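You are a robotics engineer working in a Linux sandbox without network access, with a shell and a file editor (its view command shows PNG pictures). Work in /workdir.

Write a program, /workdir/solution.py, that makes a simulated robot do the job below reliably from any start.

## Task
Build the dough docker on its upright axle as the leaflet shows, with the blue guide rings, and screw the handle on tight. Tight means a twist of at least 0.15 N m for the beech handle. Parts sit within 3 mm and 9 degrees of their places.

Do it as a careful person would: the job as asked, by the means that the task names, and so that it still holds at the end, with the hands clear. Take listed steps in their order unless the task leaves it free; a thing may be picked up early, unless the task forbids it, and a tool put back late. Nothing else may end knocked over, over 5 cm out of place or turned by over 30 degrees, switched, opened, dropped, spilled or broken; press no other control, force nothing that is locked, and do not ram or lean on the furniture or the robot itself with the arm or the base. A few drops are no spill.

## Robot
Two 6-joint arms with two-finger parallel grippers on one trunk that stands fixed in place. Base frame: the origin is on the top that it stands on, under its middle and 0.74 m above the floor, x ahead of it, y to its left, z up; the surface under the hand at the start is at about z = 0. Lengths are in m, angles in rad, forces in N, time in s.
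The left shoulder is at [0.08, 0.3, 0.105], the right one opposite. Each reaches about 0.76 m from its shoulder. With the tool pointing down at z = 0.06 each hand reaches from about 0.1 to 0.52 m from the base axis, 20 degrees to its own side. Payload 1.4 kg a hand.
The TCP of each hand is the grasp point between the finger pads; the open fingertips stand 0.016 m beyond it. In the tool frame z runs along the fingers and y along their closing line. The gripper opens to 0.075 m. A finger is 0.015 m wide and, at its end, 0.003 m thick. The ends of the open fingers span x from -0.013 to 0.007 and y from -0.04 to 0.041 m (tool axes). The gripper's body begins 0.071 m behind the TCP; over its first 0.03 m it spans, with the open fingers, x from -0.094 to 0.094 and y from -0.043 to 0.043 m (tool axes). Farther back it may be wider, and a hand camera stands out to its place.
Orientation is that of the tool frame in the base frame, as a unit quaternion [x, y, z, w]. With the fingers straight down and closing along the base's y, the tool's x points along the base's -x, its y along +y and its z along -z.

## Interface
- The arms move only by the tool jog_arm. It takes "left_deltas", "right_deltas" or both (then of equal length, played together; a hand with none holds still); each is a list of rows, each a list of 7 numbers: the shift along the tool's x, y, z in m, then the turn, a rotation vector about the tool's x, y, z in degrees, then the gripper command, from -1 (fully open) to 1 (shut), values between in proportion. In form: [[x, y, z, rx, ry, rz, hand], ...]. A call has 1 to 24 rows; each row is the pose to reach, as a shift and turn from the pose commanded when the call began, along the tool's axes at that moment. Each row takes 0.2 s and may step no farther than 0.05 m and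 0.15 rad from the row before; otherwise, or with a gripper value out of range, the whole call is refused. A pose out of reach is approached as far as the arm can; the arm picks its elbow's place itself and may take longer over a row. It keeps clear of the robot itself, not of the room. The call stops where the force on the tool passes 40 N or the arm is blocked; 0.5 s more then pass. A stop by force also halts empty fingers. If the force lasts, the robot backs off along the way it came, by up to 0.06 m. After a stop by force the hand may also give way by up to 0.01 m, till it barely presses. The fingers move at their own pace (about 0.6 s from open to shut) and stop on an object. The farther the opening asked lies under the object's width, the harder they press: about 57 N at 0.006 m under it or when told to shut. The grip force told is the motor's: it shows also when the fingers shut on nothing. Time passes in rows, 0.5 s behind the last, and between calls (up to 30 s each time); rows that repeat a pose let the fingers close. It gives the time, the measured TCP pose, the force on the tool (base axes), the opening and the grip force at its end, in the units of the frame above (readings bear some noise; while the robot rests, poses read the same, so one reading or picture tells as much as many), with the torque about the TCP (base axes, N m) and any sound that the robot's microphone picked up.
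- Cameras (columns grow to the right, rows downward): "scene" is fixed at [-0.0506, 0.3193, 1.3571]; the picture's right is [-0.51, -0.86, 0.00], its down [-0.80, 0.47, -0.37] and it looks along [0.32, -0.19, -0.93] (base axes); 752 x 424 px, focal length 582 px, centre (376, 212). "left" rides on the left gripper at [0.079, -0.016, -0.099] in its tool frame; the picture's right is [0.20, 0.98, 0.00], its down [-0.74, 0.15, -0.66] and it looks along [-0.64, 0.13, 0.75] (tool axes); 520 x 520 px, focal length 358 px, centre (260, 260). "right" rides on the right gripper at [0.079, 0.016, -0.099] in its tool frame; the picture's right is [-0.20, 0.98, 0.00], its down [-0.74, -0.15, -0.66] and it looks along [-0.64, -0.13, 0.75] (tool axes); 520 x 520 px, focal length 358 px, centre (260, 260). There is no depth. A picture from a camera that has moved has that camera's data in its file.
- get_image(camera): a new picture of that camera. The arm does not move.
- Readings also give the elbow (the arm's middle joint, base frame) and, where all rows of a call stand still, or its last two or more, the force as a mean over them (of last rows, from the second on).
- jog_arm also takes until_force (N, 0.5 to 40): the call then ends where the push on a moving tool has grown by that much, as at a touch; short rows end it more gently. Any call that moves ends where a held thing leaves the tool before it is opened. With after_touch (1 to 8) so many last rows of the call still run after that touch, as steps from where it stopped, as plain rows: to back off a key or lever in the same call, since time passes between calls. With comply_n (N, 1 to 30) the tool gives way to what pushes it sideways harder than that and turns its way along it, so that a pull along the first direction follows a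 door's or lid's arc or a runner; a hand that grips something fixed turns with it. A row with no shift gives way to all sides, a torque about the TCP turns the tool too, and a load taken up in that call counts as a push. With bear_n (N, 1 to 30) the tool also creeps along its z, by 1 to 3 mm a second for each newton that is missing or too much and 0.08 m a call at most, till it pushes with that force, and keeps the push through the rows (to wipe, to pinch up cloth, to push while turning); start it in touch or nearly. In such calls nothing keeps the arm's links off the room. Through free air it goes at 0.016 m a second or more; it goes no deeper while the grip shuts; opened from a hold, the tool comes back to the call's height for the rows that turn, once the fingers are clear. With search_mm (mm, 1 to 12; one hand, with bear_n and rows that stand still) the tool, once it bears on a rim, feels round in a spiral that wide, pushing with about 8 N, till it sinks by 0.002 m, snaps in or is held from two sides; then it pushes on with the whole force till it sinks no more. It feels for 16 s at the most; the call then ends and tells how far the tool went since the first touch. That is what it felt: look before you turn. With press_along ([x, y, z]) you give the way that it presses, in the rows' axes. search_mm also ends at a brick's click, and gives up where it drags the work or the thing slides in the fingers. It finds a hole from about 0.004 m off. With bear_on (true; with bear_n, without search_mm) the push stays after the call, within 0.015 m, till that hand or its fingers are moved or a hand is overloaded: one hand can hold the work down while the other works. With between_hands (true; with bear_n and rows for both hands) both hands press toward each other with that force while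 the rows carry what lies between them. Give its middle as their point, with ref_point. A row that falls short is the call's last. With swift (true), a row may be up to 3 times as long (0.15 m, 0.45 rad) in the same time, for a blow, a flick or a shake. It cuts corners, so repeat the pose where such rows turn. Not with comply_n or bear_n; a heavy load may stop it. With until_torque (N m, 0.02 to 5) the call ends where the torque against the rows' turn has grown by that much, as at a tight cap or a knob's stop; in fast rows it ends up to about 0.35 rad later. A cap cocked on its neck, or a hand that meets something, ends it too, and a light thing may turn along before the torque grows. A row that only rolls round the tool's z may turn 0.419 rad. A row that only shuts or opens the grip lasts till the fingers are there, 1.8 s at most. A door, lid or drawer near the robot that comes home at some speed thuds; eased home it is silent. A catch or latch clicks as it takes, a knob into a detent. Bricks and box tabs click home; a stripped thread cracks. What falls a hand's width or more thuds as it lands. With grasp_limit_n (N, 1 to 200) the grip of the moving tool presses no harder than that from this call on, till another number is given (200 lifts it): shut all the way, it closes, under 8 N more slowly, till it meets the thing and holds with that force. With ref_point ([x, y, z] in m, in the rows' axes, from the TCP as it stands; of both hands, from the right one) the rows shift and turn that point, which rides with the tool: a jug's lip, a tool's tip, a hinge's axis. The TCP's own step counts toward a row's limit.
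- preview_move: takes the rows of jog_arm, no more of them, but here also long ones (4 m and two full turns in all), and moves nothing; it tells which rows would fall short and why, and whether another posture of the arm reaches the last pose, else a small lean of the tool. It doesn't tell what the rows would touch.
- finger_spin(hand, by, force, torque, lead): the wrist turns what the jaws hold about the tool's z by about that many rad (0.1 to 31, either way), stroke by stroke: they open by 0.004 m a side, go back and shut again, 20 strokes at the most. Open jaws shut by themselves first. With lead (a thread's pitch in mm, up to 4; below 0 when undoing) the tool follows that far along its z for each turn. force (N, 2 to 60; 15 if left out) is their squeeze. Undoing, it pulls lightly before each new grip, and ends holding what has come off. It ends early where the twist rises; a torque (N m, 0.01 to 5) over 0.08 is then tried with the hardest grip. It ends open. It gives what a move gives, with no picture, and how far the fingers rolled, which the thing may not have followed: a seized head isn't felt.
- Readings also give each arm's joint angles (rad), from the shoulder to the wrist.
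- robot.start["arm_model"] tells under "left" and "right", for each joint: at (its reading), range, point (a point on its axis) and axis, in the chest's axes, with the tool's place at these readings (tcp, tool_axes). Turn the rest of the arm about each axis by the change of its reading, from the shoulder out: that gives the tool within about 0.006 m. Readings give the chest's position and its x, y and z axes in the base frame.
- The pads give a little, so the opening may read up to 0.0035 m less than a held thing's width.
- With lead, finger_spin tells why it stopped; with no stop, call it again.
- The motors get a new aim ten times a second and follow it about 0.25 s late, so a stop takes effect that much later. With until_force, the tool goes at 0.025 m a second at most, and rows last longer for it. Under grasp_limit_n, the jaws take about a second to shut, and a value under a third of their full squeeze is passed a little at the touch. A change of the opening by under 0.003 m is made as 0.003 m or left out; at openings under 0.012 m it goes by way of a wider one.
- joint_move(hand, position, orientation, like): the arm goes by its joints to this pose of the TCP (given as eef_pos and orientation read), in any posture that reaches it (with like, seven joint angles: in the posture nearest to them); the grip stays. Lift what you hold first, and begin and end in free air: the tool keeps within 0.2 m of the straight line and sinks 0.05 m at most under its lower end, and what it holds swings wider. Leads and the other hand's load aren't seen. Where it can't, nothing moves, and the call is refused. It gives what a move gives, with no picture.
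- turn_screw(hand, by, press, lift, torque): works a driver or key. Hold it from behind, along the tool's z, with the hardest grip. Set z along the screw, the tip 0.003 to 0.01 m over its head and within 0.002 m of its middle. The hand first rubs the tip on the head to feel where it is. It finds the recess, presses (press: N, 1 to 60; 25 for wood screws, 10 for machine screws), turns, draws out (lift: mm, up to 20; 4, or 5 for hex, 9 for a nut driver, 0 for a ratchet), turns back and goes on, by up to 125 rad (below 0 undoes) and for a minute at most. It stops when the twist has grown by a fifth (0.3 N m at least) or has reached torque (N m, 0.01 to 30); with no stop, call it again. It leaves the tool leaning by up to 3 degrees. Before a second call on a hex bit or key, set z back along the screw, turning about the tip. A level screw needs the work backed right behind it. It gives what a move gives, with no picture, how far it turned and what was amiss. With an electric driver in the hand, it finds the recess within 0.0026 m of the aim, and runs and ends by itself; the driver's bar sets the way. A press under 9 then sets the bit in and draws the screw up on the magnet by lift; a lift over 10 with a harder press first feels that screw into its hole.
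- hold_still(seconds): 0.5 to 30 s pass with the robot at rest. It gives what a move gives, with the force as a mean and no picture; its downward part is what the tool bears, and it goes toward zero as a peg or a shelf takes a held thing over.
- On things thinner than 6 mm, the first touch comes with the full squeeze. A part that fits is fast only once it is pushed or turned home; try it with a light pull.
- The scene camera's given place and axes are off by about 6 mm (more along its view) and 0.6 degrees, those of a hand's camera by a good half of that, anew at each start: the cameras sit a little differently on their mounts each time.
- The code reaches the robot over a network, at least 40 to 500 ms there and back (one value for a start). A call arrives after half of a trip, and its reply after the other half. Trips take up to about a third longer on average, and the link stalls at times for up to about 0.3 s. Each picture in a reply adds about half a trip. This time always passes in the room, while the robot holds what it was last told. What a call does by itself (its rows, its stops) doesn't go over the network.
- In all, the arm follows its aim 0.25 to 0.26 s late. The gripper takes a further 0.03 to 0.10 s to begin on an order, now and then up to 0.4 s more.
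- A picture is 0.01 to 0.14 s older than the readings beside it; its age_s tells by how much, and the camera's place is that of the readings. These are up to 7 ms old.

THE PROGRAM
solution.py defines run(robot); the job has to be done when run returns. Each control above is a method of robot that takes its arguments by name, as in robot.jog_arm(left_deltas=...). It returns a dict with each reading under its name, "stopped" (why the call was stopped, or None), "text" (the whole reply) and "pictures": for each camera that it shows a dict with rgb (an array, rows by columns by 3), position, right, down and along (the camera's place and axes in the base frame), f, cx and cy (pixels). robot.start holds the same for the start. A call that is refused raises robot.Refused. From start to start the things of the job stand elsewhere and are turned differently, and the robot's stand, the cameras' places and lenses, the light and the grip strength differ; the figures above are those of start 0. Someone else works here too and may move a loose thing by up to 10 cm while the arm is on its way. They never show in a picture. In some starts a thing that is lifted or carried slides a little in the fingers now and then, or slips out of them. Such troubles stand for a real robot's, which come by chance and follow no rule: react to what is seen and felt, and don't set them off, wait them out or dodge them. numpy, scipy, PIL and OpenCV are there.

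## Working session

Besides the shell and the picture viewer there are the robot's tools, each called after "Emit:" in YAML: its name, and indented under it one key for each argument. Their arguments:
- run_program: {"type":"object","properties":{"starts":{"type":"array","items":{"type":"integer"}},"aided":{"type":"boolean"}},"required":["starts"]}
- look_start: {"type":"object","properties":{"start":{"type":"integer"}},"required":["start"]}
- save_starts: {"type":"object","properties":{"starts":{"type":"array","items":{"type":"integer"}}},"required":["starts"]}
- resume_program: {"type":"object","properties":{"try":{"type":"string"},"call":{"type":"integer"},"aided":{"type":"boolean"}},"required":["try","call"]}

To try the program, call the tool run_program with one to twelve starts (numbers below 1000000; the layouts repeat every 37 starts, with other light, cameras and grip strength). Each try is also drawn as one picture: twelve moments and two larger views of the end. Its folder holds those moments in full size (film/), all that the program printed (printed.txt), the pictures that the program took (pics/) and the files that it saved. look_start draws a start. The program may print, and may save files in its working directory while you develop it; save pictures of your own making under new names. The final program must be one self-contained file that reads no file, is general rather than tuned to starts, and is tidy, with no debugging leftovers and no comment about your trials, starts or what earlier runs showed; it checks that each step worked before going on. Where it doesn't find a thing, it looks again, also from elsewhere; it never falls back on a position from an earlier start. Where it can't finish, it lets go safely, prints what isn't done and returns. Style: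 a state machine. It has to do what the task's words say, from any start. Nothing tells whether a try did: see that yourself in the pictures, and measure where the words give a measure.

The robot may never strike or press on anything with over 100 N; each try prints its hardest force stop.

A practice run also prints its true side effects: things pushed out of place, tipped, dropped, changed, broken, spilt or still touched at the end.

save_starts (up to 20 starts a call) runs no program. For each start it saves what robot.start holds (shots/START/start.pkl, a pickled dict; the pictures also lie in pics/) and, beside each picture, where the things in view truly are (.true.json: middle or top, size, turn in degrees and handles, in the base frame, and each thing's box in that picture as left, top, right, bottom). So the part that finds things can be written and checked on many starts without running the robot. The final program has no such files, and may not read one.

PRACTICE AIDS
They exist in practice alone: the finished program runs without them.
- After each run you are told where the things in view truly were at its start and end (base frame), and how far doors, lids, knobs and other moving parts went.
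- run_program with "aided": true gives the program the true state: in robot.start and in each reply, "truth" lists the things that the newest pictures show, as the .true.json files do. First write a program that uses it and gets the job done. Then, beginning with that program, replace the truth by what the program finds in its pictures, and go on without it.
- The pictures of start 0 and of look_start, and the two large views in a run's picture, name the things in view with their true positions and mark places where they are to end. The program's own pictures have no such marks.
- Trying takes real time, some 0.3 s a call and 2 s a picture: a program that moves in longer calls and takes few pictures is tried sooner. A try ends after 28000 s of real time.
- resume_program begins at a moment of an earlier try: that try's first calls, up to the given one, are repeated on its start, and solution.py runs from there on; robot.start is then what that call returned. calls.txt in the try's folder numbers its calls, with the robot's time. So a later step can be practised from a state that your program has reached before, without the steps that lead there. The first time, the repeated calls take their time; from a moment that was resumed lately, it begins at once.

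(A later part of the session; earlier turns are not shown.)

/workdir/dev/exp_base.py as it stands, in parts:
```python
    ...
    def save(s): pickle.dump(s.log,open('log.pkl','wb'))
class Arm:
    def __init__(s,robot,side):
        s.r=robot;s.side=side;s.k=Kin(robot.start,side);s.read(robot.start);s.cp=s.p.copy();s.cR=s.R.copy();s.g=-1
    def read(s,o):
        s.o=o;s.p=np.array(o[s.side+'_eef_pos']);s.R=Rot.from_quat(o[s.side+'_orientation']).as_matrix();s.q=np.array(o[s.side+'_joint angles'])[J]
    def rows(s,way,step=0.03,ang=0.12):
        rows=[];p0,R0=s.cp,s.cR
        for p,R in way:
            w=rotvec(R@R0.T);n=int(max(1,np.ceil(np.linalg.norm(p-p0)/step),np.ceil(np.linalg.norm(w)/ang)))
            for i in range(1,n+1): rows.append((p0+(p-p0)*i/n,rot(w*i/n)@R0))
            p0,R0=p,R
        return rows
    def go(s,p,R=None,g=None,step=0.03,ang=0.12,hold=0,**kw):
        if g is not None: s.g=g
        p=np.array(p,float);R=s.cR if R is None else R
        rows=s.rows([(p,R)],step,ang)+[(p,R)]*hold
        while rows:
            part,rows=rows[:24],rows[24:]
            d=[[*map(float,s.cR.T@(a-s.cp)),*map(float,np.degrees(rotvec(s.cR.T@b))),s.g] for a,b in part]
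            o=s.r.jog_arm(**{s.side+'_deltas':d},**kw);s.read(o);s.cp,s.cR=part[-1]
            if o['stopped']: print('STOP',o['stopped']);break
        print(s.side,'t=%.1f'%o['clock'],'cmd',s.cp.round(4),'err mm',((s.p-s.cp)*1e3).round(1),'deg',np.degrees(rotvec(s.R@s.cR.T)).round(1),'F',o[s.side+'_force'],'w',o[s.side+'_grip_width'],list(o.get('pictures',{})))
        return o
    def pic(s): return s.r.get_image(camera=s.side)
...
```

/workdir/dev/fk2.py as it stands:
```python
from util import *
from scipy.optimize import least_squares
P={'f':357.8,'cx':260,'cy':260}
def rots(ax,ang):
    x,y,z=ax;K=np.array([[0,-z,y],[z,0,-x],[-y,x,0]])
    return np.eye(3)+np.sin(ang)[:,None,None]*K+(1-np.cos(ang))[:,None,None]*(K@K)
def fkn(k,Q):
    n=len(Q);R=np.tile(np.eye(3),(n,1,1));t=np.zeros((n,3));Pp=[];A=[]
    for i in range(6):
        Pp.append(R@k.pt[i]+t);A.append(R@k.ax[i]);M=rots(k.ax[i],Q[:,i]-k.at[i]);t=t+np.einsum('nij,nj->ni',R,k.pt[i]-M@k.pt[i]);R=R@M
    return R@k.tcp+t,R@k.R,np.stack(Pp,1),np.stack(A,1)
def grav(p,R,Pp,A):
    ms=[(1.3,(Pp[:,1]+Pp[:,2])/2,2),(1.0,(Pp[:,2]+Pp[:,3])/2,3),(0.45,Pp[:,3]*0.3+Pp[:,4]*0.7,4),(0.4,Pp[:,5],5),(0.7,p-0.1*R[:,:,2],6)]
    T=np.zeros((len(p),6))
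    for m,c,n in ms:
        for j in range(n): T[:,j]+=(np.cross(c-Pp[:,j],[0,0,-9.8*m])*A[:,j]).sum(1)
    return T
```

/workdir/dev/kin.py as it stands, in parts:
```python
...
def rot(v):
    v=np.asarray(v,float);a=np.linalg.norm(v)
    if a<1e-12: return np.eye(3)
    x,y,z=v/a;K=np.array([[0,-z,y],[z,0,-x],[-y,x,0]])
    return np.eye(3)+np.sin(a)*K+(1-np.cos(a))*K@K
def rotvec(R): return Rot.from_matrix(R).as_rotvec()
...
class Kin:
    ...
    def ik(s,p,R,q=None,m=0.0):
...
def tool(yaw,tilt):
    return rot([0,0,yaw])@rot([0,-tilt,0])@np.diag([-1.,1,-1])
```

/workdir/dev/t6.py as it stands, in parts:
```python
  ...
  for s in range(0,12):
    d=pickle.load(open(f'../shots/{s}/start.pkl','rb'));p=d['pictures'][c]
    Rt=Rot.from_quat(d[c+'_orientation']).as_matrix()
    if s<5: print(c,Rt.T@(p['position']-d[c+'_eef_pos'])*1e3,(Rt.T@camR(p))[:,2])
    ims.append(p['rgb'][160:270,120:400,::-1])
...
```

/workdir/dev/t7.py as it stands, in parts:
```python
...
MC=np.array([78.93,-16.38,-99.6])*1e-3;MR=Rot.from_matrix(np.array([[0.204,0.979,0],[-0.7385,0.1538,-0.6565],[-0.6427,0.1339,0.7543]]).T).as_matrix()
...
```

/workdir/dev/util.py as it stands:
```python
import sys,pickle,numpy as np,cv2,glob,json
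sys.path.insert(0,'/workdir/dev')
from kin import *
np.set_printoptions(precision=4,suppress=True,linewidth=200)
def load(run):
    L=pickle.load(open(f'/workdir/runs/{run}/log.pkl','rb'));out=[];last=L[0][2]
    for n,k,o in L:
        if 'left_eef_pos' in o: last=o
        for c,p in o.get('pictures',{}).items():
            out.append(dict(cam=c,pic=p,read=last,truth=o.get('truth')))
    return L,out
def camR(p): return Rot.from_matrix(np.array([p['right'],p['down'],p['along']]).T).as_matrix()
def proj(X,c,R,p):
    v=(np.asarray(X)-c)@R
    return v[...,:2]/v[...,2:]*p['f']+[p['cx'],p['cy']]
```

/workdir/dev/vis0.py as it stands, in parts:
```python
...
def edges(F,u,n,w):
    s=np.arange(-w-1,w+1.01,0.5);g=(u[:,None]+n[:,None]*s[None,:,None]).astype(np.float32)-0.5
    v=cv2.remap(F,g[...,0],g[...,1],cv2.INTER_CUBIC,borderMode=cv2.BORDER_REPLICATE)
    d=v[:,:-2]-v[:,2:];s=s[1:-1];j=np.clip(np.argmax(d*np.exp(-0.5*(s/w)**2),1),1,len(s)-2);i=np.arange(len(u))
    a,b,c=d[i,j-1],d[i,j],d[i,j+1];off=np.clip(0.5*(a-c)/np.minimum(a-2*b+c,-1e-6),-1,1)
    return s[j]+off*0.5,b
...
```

```bash
cd /workdir/dev; rm -f a.png; cat > t8.py <<'E'
from fk2 import *
import matplotlib
E
python3 t8.py 2>&1 | tail -1; pip list 2>/dev/null | head -30
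cat > t8.py <<'E'
from fk2 import *
for run in ['006_start0','006_start37','006_start74']:
    L,V=load(run);st=L[0][2];k=Kin(st,'left')
    cp=np.array(st['left_eef_pos']);cR=Rot.from_quat(st['left_orientation']).as_matrix();E=[];Dq=[];Qs=[]
    for n,a,o in L[1:]:
        if n!='jog_arm': continue
        rows=np.array(a['left_deltas']);q=np.array(o['left_joint angles'])[J]
        ps=[(cp+cR@r[:3],cR@rot(np.radians(r[3:6]))) for r in rows[-2:]]
        if len(ps)<2: cp,cR=ps[-1];continue
        qa=k.ik(*ps[0],q)[0];qb=k.ik(*ps[1],q)[0];cp,cR=ps[1]
        E.append(q-qb);Dq.append(qb-qa);Qs.append(q)
    E=np.degrees(E);Dq=np.degrees(Dq);print(run)
    for j in range(6):
        s=''
        for lo,hi in [(-30,-3),(-3,-1),(-1,-0.3),(-0.3,0.3),(0.3,1),(1,3),(3,30)]:
            m=(Dq[:,j]>lo)&(Dq[:,j]<=hi)
            s+=' %5.2f(%.2f)'%(E[m,j].mean(),E[m,j].std()) if m.sum()>1 else '      -     '
        print(j,s)
E
python3 t8.py
```

```text
ModuleNotFoundError: No module named 'matplotlib'
006_start0
0   0.29(0.14)  0.20(0.13)  0.28(0.12)  0.03(0.19) -0.15(0.12) -0.20(0.10) -0.20(0.14)
1   0.34(0.17)  0.28(0.14)  0.26(0.13)  0.17(0.19) -0.36(0.27) -0.47(0.16) -0.59(0.22)
2   0.66(0.25)  0.60(0.10)  0.32(0.34)  0.10(0.25) -0.22(0.24) -0.27(0.18) -0.42(0.18)
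3   0.40(0.21)  0.23(0.20)  0.10(0.11)  0.03(0.22) -0.37(0.10) -0.33(0.18) -0.35(0.18)
4   0.47(0.16)  0.34(0.20)  0.26(0.11)  0.20(0.32) -0.25(0.11) -0.36(0.13) -0.38(0.17)
5   0.44(0.19)  0.33(0.12)  0.29(0.09)      -           -      -0.17(0.18) -0.23(0.13)
006_start37
0   0.29(0.20)  0.39(0.22)  0.30(0.09) -0.01(0.15)  0.07(0.03) -0.14(0.12) -0.20(0.15)
1   0.37(0.26)  0.44(0.21)  0.35(0.21)  0.30(0.13) -0.38(0.15) -0.38(0.19) -0.44(0.29)
2   0.52(0.39)  0.44(0.19)  0.12(0.15) -0.02(0.31) -0.38(0.23) -0.46(0.23) -0.46(0.34)
3   0.32(0.28)  0.34(0.22)  0.11(0.23) -0.02(0.25) -0.12(0.09) -0.29(0.25) -0.34(0.29)
4   0.46(0.24)  0.44(0.12)  0.33(0.24)  0.16(0.27) -0.35(0.17) -0.35(0.13) -0.38(0.20)
5   0.43(0.15)  0.53(0.13)  0.52(0.18)      -           -      -0.13(0.15) -0.18(0.18)
006_start74
0   0.34(0.23)  0.24(0.19)  0.39(0.15)  0.01(0.16) -0.27(0.08) -0.12(0.24) -0.16(0.21)
1   0.38(0.22)  0.35(0.20)  0.35(0.11)  0.11(0.33) -0.36(0.13) -0.27(0.20) -0.40(0.17)
2   0.55(0.29)  0.60(0.24)  0.31(0.22) -0.11(0.10) -0.25(0.06) -0.39(0.25) -0.50(0.27)
3   0.34(0.19)  0.29(0.18)  0.29(0.27)  0.10(0.13) -0.23(0.13) -0.25(0.12) -0.36(0.17)
4   0.52(0.19)  0.52(0.23)  0.44(0.22) -0.04(0.20) -0.33(0.23) -0.27(0.16) -0.41(0.23)
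5   0.37(0.20)  0.36(0.24)  0.40(0.23)      -      -0.02(0.30) -0.14(0.21) -0.18(0.21)
```

```bash
cd /workdir; sed -i "s/^        print(s.side,'t=/        if s.verbose: print(s.side,'t=/; s/^class Arm:/class Arm:\n    verbose=False/" dev/exp_base.py; cat > dev/e4.py <<'E'
def main(r):
    a=Arm(r,'left');D=np.radians;out=open('out.txt','w')
    P=np.array([0.40,0.30,0.24]);R=tool(0,D(33))
    a.go([0.38,0.3,0.15],tool(0,D(20)));a.go(P+[0,0,0.03],R);a.go(P,R)
    def e(): return ((a.p-P)*1e3).round(1).tolist()
    s=[e()]
    for i in range(5): a.read(r.hold_still(seconds=1));s.append(e())
    print('hold',s,file=out)
    for ax in range(3):
        s=[]
        for v in list(range(1,7))+list(range(5,-7,-1))+list(range(-5,1)):
            a.go(P+np.eye(3)[ax]*v*1e-3);s.append((v,e()))
        print('axis',ax,s,file=out)
    rng=np.random.default_rng(0)
    for t in range(6):
        a.go(P+rng.normal(size=3)*0.02);a.go(P,R);s=[e()]
        for i in range(6):
            a.go(a.cp+(P-a.p)*0.9,rot(0.7*rotvec(R@a.R.T))@a.cR);s.append(e())
        print('loop',s,file=out)
        s=[];c=a.cp.copy()
        for i in range(1,7):
            a.go(c-[0,0,0.004*i],step=0.002);s.append(e())
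        print('  down',s,file=out)
    out.close()
E
cat dev/kin.py dev/exp_base.py dev/e4.py > solution.py
```

```text
(no output)
```

Emit:
run_program:
  starts: [0]
  aided: true

```text
start 0: the program ran to its end; ended at 158 s after 164 calls; force stops 0; side effects: none; picture: runs/007_start0/film.png
truly, at the start (base frame, m): blue guide ring middle [0.329, 0.146, 0.006], turned -178.0 degrees; white studded wheel middle [0.357, -0.271, 0.007], turned 144.0 degrees; black spacer middle [0.458, -0.037, 0.006], turned 133.0 degrees; white studded wheel middle [0.176, 0.12, 0.007], turned 116.0 degrees; black spacer middle [0.087, 0.005, 0.006], turned 108.0 degrees; white studded wheel middle [0.247, 0.203, 0.007], turned 8.0 degrees; black spacer middle [0.554, -0.016, 0.006], turned 141.0 degrees; white studded wheel middle [0.242, -0.009, 0.007], turned -172.0 degrees; blue guide ring middle [0.31, -0.152, 0.006], turned -151.0 degrees; brass collar middle [0.464, 0.229, 0.005], turned -63.0 degrees; beech handle middle [0.427, 0.143, 0.015], turned 158.0 degrees; red guide ring middle [0.435, 0.32, 0.006], turned 90.0 degrees; yellow turmeric pot middle [0.425, -0.39, 0.021], turned 0.0 degrees; brown cumin pot middle [0.345, -0.385, 0.021], turned 0.0 degrees; white salt pot middle [0.505, -0.385, 0.021], turned 0.0 degrees; red guide ring middle [0.48, -0.18, 0.006], turned 90.0 degrees
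truly, at the end (base frame, m): blue guide ring middle [0.329, 0.146, 0.006], turned -178.0 degrees; white studded wheel middle [0.357, -0.271, 0.007], turned 144.0 degrees; black spacer middle [0.458, -0.037, 0.006], turned 133.0 degrees; white studded wheel middle [0.176, 0.12, 0.007], turned 116.0 degrees; black spacer middle [0.087, 0.005, 0.006], turned 108.0 degrees; white studded wheel middle [0.247, 0.203, 0.007], turned 8.0 degrees; black spacer middle [0.554, -0.016, 0.006], turned 141.0 degrees; white studded wheel middle [0.242, -0.009, 0.007], turned -172.0 degrees; blue guide ring middle [0.31, -0.152, 0.006], turned -151.0 degrees; brass collar middle [0.464, 0.229, 0.005], turned -63.0 degrees; beech handle middle [0.427, 0.143, 0.015], turned 158.0 degrees; yellow turmeric pot middle [0.425, -0.39, 0.021], turned 0.0 degrees; brown cumin pot middle [0.345, -0.385, 0.021], turned 0.0 degrees; white salt pot middle [0.505, -0.385, 0.021], turned 0.0 degrees; red guide ring middle [0.48, -0.18, 0.006], turned 90.0 degrees; black mustard pot middle [0.265, -0.38, 0.021], turned 0.0 degrees
```

```bash
cd /workdir; tr -d ' ' < runs/007_start0/out.txt
```

```text
hold[[0.8,0.2,-1.5],[0.7,0.2,-1.6],[0.7,0.3,-1.7],[0.6,0.3,-1.7],[0.6,0.2,-1.7],[0.6,0.2,-1.7]]
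axis0[(1,[0.6,-0.1,-1.8]),(2,[0.7,-0.1,-1.8]),(3,[0.8,-0.1,-2.1]),(4,[0.9,0.3,-2.0]),(5,[1.1,0.2,-1.8]),(6,[2.3,-0.4,-0.7]),(5,[2.2,-0.2,-0.6]),(4,[2.2,0.0,-0.6]),(3,[2.2,-0.2,-0.5]),(2,[2.1,0.1,-0.4]),(1,[1.7,-0.3,-1.5]),(0,[1.6,-0.2,-1.5]),(-1,[0.4,-0.3,-2.1]),(-2,[-0.5,-0.5,-1.3]),(-3,[-1.3,-0.4,-1.4]),(-4,[-2.1,0.1,-1.3]),(-5,[-3.9,0.1,-1.3]),(-6,[-4.2,0.0,-1.4]),(-5,[-4.2,0.2,-1.5]),(-4,[-4.2,0.0,-1.5]),(-3,[-4.1,0.0,-1.6]),(-2,[-4.0,-0.2,-1.6]),(-1,[-4.0,-0.2,-1.6]),(0,[-3.4,0.0,-1.6])]
axis1[(1,[-3.2,0.4,-0.8]),(2,[-2.5,1.3,-0.6]),(3,[-1.7,2.5,-0.1]),(4,[-1.5,3.9,0.1]),(5,[-1.4,4.6,-0.4]),(6,[-1.6,6.2,-0.5]),(5,[-1.4,5.4,-0.1]),(4,[-1.4,5.4,-0.1]),(3,[-1.3,4.5,-0.3]),(2,[-1.3,4.0,-0.3]),(1,[-1.4,2.4,-0.4]),(0,[-1.5,1.8,-0.5]),(-1,[-1.3,0.5,-0.3]),(-2,[-1.3,-0.7,-0.2]),(-3,[-1.2,-2.3,-0.3]),(-4,[-1.3,-4.1,-0.2]),(-5,[-1.4,-4.5,-0.1]),(-6,[-1.1,-6.4,0.0]),(-5,[-1.2,-5.4,-0.1]),(-4,[-1.4,-4.7,-0.1]),(-3,[-1.4,-4.5,0.0]),(-2,[-1.2,-3.2,-0.1]),(-1,[-1.2,-3.1,-0.1]),(0,[-1.1,-0.9,-0.1])]
axis2[(1,[-1.1,-0.3,0.5]),(2,[-1.3,-0.4,0.7]),(3,[-1.3,-0.2,2.6]),(4,[-1.2,-0.5,3.5]),(5,[-1.2,-0.4,4.1]),(6,[-0.9,-0.2,5.0]),(5,[-0.9,0.0,5.0]),(4,[-0.9,0.0,5.0]),(3,[-0.9,0.0,4.9]),(2,[-1.2,-0.3,3.8]),(1,[-1.1,-0.1,2.0]),(0,[-0.5,-0.3,1.5]),(-1,[-0.3,-0.2,0.2]),(-2,[-0.2,-0.1,-1.0]),(-3,[-0.3,-0.4,-2.3]),(-4,[0.3,-0.1,-4.5]),(-5,[0.4,-0.4,-5.1]),(-6,[0.4,0.0,-6.5]),(-5,[0.4,0.0,-6.5]),(-4,[0.4,-0.2,-6.5]),(-3,[0.4,0.0,-6.4]),(-2,[0.1,0.0,-6.5]),(-1,[0.3,-0.3,-4.7]),(0,[0.3,-0.3,-3.0])]
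loop[[0.8,-0.6,-2.9],[-0.3,0.1,0.5],[-0.6,-0.1,0.7],[0.3,-0.6,0.3],[0.4,0.0,-0.4],[0.4,0.0,-0.4],[-1.3,0.3,-0.9]]
down[[-0.9,0.6,-2.2],[-0.6,0.3,-7.1],[-0.6,0.4,-10.5],[-1.0,0.4,-14.8],[-0.9,-0.1,-19.0],[-0.9,0.4,-22.6]]
loop[[0.6,0.3,-1.5],[0.3,0.1,-1.5],[0.4,0.0,-0.6],[0.4,-0.2,-0.6],[-0.3,-0.1,0.0],[-0.6,-0.5,1.9],[-0.6,0.0,1.6]]
down[[-0.7,0.2,-3.6],[-0.4,0.1,-7.1],[-0.7,0.3,-11.1],[-0.2,-0.1,-14.4],[-0.6,0.3,-18.2],[-0.7,0.3,-22.9]]
loop[[1.5,0.9,-2.0],[0.3,0.5,-0.7],[0.1,-0.6,0.5],[0.1,-0.6,0.5],[-0.1,-0.3,0.8],[-0.8,0.9,0.7],[-1.3,-0.6,-0.7]]
down[[-1.1,-0.6,-5.0],[-1.0,-0.1,-9.2],[-0.6,-0.4,-12.2],[-0.7,-0.4,-16.5],[-0.8,-0.3,-20.1],[-0.8,-0.2,-23.7]]
loop[[-2.2,0.3,0.1],[-0.3,0.2,-0.6],[1.1,-0.7,1.2],[1.0,0.4,0.3],[0.3,0.5,-1.5],[0.4,0.0,-1.4],[-0.3,-0.2,0.0]]
down[[-0.5,-0.1,-2.6],[0.1,-0.5,-6.9],[-0.3,0.2,-11.1],[-0.3,-0.3,-15.1],[0.2,-0.4,-18.5],[-0.4,-0.8,-22.8]]
loop[[-1.3,-1.8,1.3],[-0.7,1.1,0.3],[-0.4,0.6,0.2],[-0.4,0.6,0.2],[-0.1,0.9,-0.6],[-0.1,-0.2,-0.6],[0.7,-0.2,-0.1]]
down[[1.4,-0.6,-2.0],[1.6,-0.5,-8.6],[2.8,-0.7,-13.5],[2.8,0.3,-17.3],[2.8,-0.7,-21.6],[3.1,-0.8,-26.1]]
loop[[-1.0,0.1,1.0],[-0.6,0.0,0.2],[0.2,-0.1,0.3],[0.1,-0.3,0.4],[0.1,-0.3,0.3],[0.2,0.1,0.3],[0.2,0.2,0.3]]
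down[[0.1,0.2,-5.5],[0.9,0.1,-10.1],[0.9,0.5,-14.3],[0.4,0.1,-18.8],[0.5,0.2,-23.0],[0.4,0.3,-27.4]]
```

```bash
cd /workdir/dev; cat > t9.py <<'E'
from util import *
L,V=load('005_start0');V=[v for v in V[3:] if v['cam']=='right']
ims=[]
for i,plane in [(2,'xz'),(4,'yz')]:
    v=V[i];p=v['pic'];R=camR(p);c=p['position'];o=v['read'];tp=np.array(o['left_eef_pos']);tR=Rot.from_quat(o['left_orientation']).as_matrix()
    print('cam in tool',tR.T@(c-tp))
    a,b=np.meshgrid(np.arange(-0.13,0.13,0.0004),np.arange(-0.27,0.04,0.0004))
    X=np.stack([a,0*a,b],-1) if plane=='xz' else np.stack([0*a,a,b],-1)
    u=proj(X@tR.T+tp,c,R,p).astype(np.float32)-0.5
    im=cv2.remap(p['rgb'],u[...,0],u[...,1],cv2.INTER_CUBIC);im=(255*(im/255)**0.6).astype(np.uint8)[:,:,::-1].copy()
    for x in range(-120,130,20):
        k=int((x+130)/0.4);im[::4,k]=(0,255,0);cv2.putText(im,str(x),(k-12,12),0,0.35,(0,0,255))
    for z in range(-260,40,20):
        k=int((z+270)/0.4);im[k,::4]=(0,255,0);cv2.putText(im,str(z),(0,k),0,0.35,(0,0,255))
    ims.append(im)
cv2.imwrite('a.png',np.hstack(ims))
E
python3 t9.py
```

```text
cam in tool [ 0.0459 -0.2861 -0.069 ]
cam in tool [-0.2863 -0.0581 -0.0664]
```

View /workdir/dev/a.png

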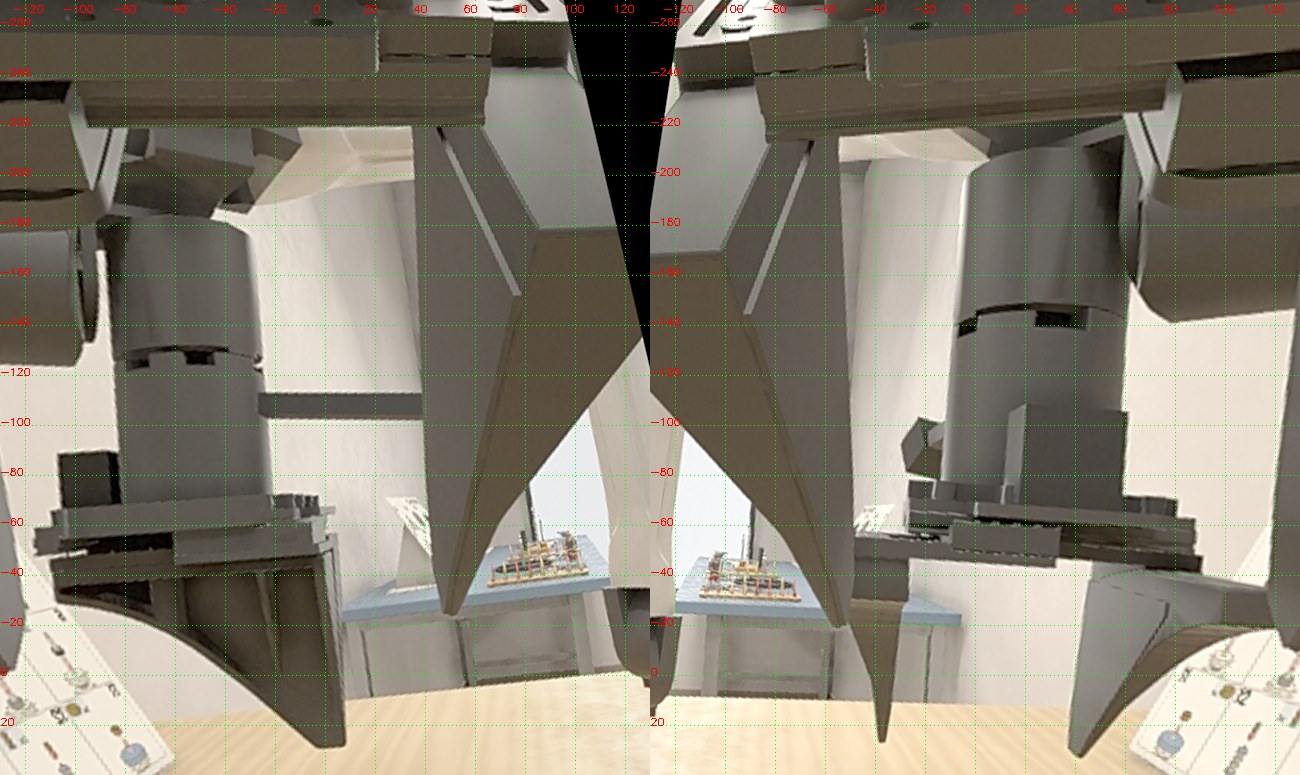

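```bash
cd /workdir/dev; rm -f a.png; sed -e "s/for ex in .*/for ex in (['shift','tilt'],):/" t7.py > t7b.py; cat >> t7b.py <<'E'
        dq=d['off']+d['flex']*T+d['play']*dirn;p,R,_,_=fkn(k,Q+dq);dR=R@R0.transpose(0,2,1);p=p-p0+pr;R=dR@Rr
        B=rot([*d['tilt'],0]);p=(p-k.pt[0])@B.T+k.pt[0]+d['shift'];R=B@R
        pickle.dump((p+R@(MC+d['mount']),R@rot(d['mrot'])@MR,d),open(f'cams_{run}.pkl','wb'))
E
python3 t7b.py 006_start0 006_start37 006_start74 >/dev/null
cat > t10.py <<'E'
from util import *
run='006_start37';L,V=load(run);V=[v for v in V if v['cam']=='left'];C,RR,d=pickle.load(open(f'cams_{run}.pkl','rb'))
def rect(i,O,ex,ey,ra,rb,res,step):
    a,b=np.meshgrid(np.arange(ra[0],ra[1],res),np.arange(rb[1],rb[0],-res));X=O+(a[...,None]*ex+b[...,None]*ey)*1e-3
    u=proj(X,C[i],RR[i],V[i]['pic']).astype(np.float32)-0.5
    im=cv2.remap(V[i]['pic']['rgb'],u[...,0],u[...,1],cv2.INTER_CUBIC);im=(255*(im/255)**0.7).astype(np.uint8)[:,:,::-1].copy()
    for x in range(ra[0],ra[1],step): k=int((x-ra[0])/res);im[::6,k]=(0,255,0);cv2.putText(im,str(x),(k-8,10),0,0.33,(0,0,255))
    for y in range(rb[1],rb[0],-step): k=int((rb[1]-y)/res);im[k,::6]=(0,255,0);cv2.putText(im,str(y),(0,k),0,0.33,(0,0,255))
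    return im
def best(pts,key):
    from vis0 import FM
    ok=[]
    for i in range(len(V)):
        u=proj(pts,C[i],RR[i],V[i]['pic']).astype(int)
        if (u>0).all() and (u<519).all() and not FM[u[:,1],u[:,0]].any() and ((pts-C[i])@RR[i][:,2]>0).all(): ok.append(i)
    return sorted(ok,key=key)
A=np.array([0.355,0.03,0]);Z=np.array([0,0,1.]);X_=np.array([1.,0,0]);Y_=np.array([0,1.,0])
def side(i,rb):
    v=A-C[i];v[2]=0;v/=np.linalg.norm(v);return rect(i,A,np.cross(v,Z),Z,(-30,30),rb,0.18,10)
i=best(A+np.outer([0.05,0.1,0.15,0.21],Z),lambda i:np.linalg.norm(C[i]-A-Z*0.15))[0]
a=side(i,(40,220))
pl=A+np.array([[x,y,0] for x in(-.05,.05) for y in(-.06,.06)])
i=best(pl,lambda i:-(C[i]-A)[2]/np.linalg.norm(C[i]-A)**1.5)[0]
b=rect(i,A+Z*0.005,X_,Y_,(-70,70),(-70,70),0.28,10);c=rect(i,A+Z*0.05,X_,Y_,(-70,70),(-70,70),0.28,10);print(C[i]-A)
H=np.array([0.427,0.143,0.015]);h=np.array([np.cos(np.radians(158)),np.sin(np.radians(158)),0])
i=best(H+np.outer([-0.045,0.045],h),lambda i:-(C[i]-H)[2]/np.linalg.norm(C[i]-H)**1.5)[0];print(C[i]-H)
e=rect(i,H,h,np.cross(Z,h),(-50,50),(-50,50),0.2,10)
F=np.array([0.614,0.243,0]);fy=np.radians(-94);ex=np.array([np.cos(fy),np.sin(fy),0]);ey=np.cross(Z,ex)
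i=best(F+np.outer([0.2,0.1],ex)-ey*0.09,lambda i:-C[i][2])[0]
f=rect(i,F,ex,ey,(0,250),(-150,100),0.5,20)
cv2.imwrite('a.png',np.hstack([a[:1000],np.vstack([b[:500,:500],c[:500,:500]]),np.vstack([e[:500,:500],f[:500,:500]])]))
E
python3 t10.py
```

```text
[-0.1971 -0.0005  0.2295]
[-0.1888  0.036   0.2219]
```

View /workdir/dev/a.png

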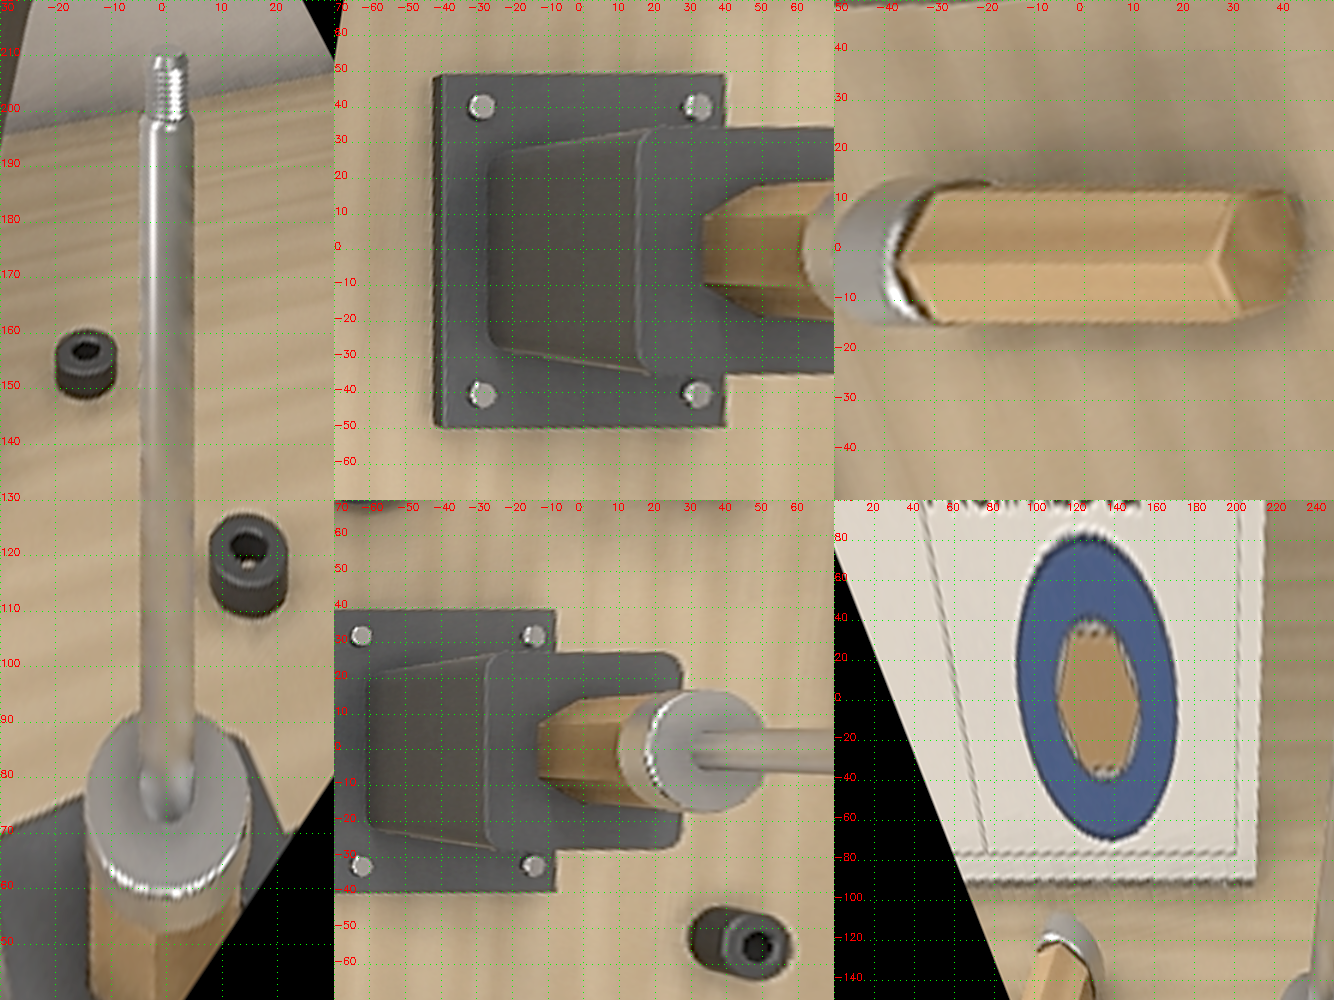

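```bash
cd /workdir/dev; rm -f a.png; cat > t11.py <<'E'
from util import *
ims=[]
for s in range(40):
    d=pickle.load(open(f'../shots/{s}/start.pkl','rb'))
    for c in ['left','right']:
        g=d['pictures'][c]['rgb'][:,:,0].astype(np.float32)
        if c=='right': g=g[:,::-1].copy()
        ims.append(np.log(g+5))
def grad(g): g=cv2.GaussianBlur(g,(0,0),1);return cv2.Sobel(g,-1,1,0),cv2.Sobel(g,-1,0,1)
from vis0 import edges
def resample(P,step=2):
    P=np.array(P,float);U=[];N=[]
    for a,b in zip(P,P[1:]):
        n=max(1,int(np.linalg.norm(b-a)/step));t=(b-a)/np.linalg.norm(b-a)
        for i in range(n): U.append(a+(b-a)*(i+.5)/n);N.append([t[1],-t[0]])
    return np.array(U),np.array(N)
O=[[[118,252],[155,201],[161,201],[159,225],[148,272]],[[341,300],[347,250],[356,235],[362,235],[395,295]]]
def shift(g,poly):
    U,N=resample(poly);gx,gy=grad(g);r=24;S=0
    for (x,y),(a,b) in zip(U.astype(int),N): S=S+np.tanh(a*gx[y-r:y+r+1,x-r:x+r+1]+b*gy[y-r:y+r+1,x-r:x+r+1])
    j,i=np.unravel_index(S.argmax(),S.shape);d=np.array([i-r,j-r],float)
    for w in (3,2,2):
        e,st=edges(-np.exp(g),U+d,N,w);W=np.clip(st,0,20)/(1+(e/1)**2);d+=np.linalg.solve(N.T@(N*W[:,None]),N.T@(W*e))
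    return d,S.max()/len(U)
out=[]
for f in range(2):
    R=[shift(g,O[f]) for g in ims];D=np.array([r[0] for r in R]);ok=np.array([r[1] for r in R])>0.55
    m=D[ok].mean(0);print(f,ok.sum(),'mean',m,'sd',D[ok].std(0),'L',D[::2][ok[::2]].mean(0),'R',D[1::2][ok[1::2]].mean(0))
    x0,y0=[(100,180),(320,215)][f]
    A=np.median([cv2.warpAffine(np.exp(g),np.float32([[1/6,0,x0+d[0]-m[0]-0.5+1/12],[0,1/6,y0+d[1]-m[1]-0.5+1/12]]),(600,600),flags=cv2.INTER_CUBIC|cv2.WARP_INVERSE_MAP) for g,d,o in zip(ims,D,ok) if o],0)
    mask=(A<(np.median(A[:40])+np.percentile(A,10))/2).astype(np.uint8);c=max(cv2.findContours(mask,0,1)[0],key=len)
    print((cv2.approxPolyDP(c,2.0,True)[:,0]/6+[x0+1/12,y0+1/12]).round(1).tolist())
    out.append(np.clip(A*1.3,0,255).astype(np.uint8))
L,V=load('005_start0');V=[v['pic']['rgb'][:,:,0] for v in V[3:] if v['cam']=='left']
a=np.hstack([np.exp(ims[0])-5]+V);a=(255*(a/255)**0.5).astype(np.uint8);a[::50,::3]=255;a[::3,[k*520+x for k in range(3) for x in range(0,520,50)]]=255
cv2.imwrite('a.png',a[150:])
E
python3 t11.py
```

```text
0 49 mean [  6.3358 -17.0973] sd [5.3086 7.756 ] L [  8.2077 -16.7277] R [  4.8105 -17.3984]
[[163.1, 195.2], [161.6, 194.8], [159.6, 193.1], [156.9, 193.2], [155.6, 194.2], [125.2, 230.6], [114.9, 240.4], [100.1, 251.6], [100.1, 279.9], [151.2, 279.9], [155.9, 257.6], [162.4, 219.9], [163.2, 208.1]]
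1 79 mean [  1.6343 -10.2944] sd [4.9591 5.1205] L [ 1.4652 -9.7548] R [  1.8077 -10.8479]
[[356.9, 226.8], [355.9, 227.8], [348.6, 243.4], [346.8, 249.1], [342.2, 290.2], [340.8, 314.9], [419.9, 314.9], [419.8, 303.9], [393.6, 274.8], [364.4, 228.1], [362.9, 226.6], [361.2, 226.1]]
```

View /workdir/dev/a.png

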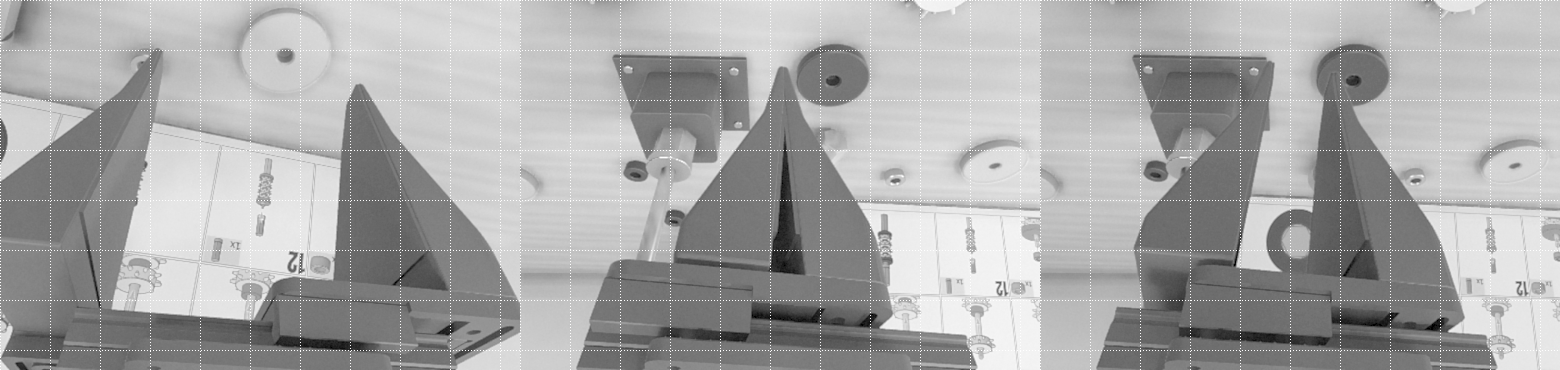

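```bash
cd /workdir/dev; rm -f a.png; sed -i 's/^O=.*/O=[[[114.9,240.4],[125.2,230.6],[156.2,193.6],[162.5,194.5],[163.2,208.1],[162.4,219.9],[155.9,257.6]],[[342.2,290.2],[346.8,249.1],[356.4,227],[363.4,226.8],[393.6,274.8]]]/' t11.py; python3 t11.py; cat > t12.py <<'E'
from util import *
MC=np.array([78.93,-16.38,-99.6])*1e-3;MR=Rot.from_matrix(np.array([[0.204,0.979,0],[-0.7385,0.1538,-0.6565],[-0.6427,0.1339,0.7543]]).T).as_matrix()
def hit(u,ax,val):
    d=MR@[(u[0]-260)/357.8,(u[1]-260)/357.8,1];return ((MC+d*(val-MC[ax])/d[ax])*1e3).round(1)
print('R inner',[hit(u,1,0.0375) for u in [(356.9,226.8),(346.8,249.1),(342.2,290.2),(340.8,314.9),(336,420)]])
print('R outer',[hit(u,0,0.003) for u in [(363.4,226.8),(393.6,274.8),(419.8,303.9),(490,385),(520,440)]])
print('L inner',[hit(u,1,-0.0375) for u in [(162.5,194.5),(162.4,219.9),(155.9,257.6),(112,450)]])
print('L outer',[hit(u,0,0.003) for u in [(156.2,193.6),(125.2,230.6),(100,251.6),(0,330)]])
P={'f':357.8,'cx':260,'cy':260}
for x in (-0.007,-0.003,0,0.003,0.007): print(x,proj(np.array([[x,-0.0375,0.016],[x,0.0375,0.016]]),MC,MR,P).round(1).tolist())
E
python3 t12.py
```

```text
0 79 mean [-0.9182 -4.1698] sd [5.6679 6.5324] L [-0.0568 -3.7209] R [-1.758  -4.6075]
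[[161.6, 192.1], [159.9, 191.8], [158.1, 190.1], [155.6, 190.1], [154.4, 190.8], [121.6, 228.9], [114.4, 235.8], [100.1, 246.4], [100.1, 279.9], [149.6, 279.9], [153.9, 259.4], [161.1, 217.8], [162.1, 196.4]]
1 80 mean [-0.0334 -0.2236] sd [5.0514 5.253 ] L [-0.2377  0.1696] R [ 0.171  -0.6168]
[[357.1, 226.8], [355.9, 227.9], [348.8, 243.1], [346.8, 249.2], [342.2, 289.9], [340.8, 314.9], [419.9, 314.9], [419.9, 304.1], [399.6, 281.8], [392.8, 273.2], [364.2, 227.9], [361.8, 226.2], [359.2, 226.9]]
R inner [array([ 6.3, 37.5, 14.6]), array([-4.9, 37.5, 14.2]), array([-16.4,  37.5,   1.7]), array([-22.1,  37.5,  -6.6]), array([-43. ,  37.5, -39.1])]
R outer [array([ 3. , 42.9, 20.5]), array([ 3. , 47.9, -7.1]), array([  3. ,  53.4, -19.9]), array([  3. ,  64.2, -47.8]), array([  3. ,  64.5, -62.4])]
L inner [array([  5.1, -37.5,  15.1]), array([ -7.5, -37.5,  16.7]), array([-18. , -37.5,   5.9]), array([-45.9, -37.5, -54.3])]
L outer [array([  3. , -40.4,  18.2]), array([  3. , -44.9,  -6.5]), array([  3., -49., -18.]), array([  3. , -60.8, -48.8])]
-0.007 [[162.1, 219.8], [344.2, 250.1]]
-0.003 [[162.4, 211.3], [347.7, 242.7]]
0 [[162.6, 204.8], [350.3, 237.0]]
0.003 [[162.8, 198.0], [353.1, 231.2]]
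0.007 [[163.2, 188.7], [356.9, 223.2]]
```

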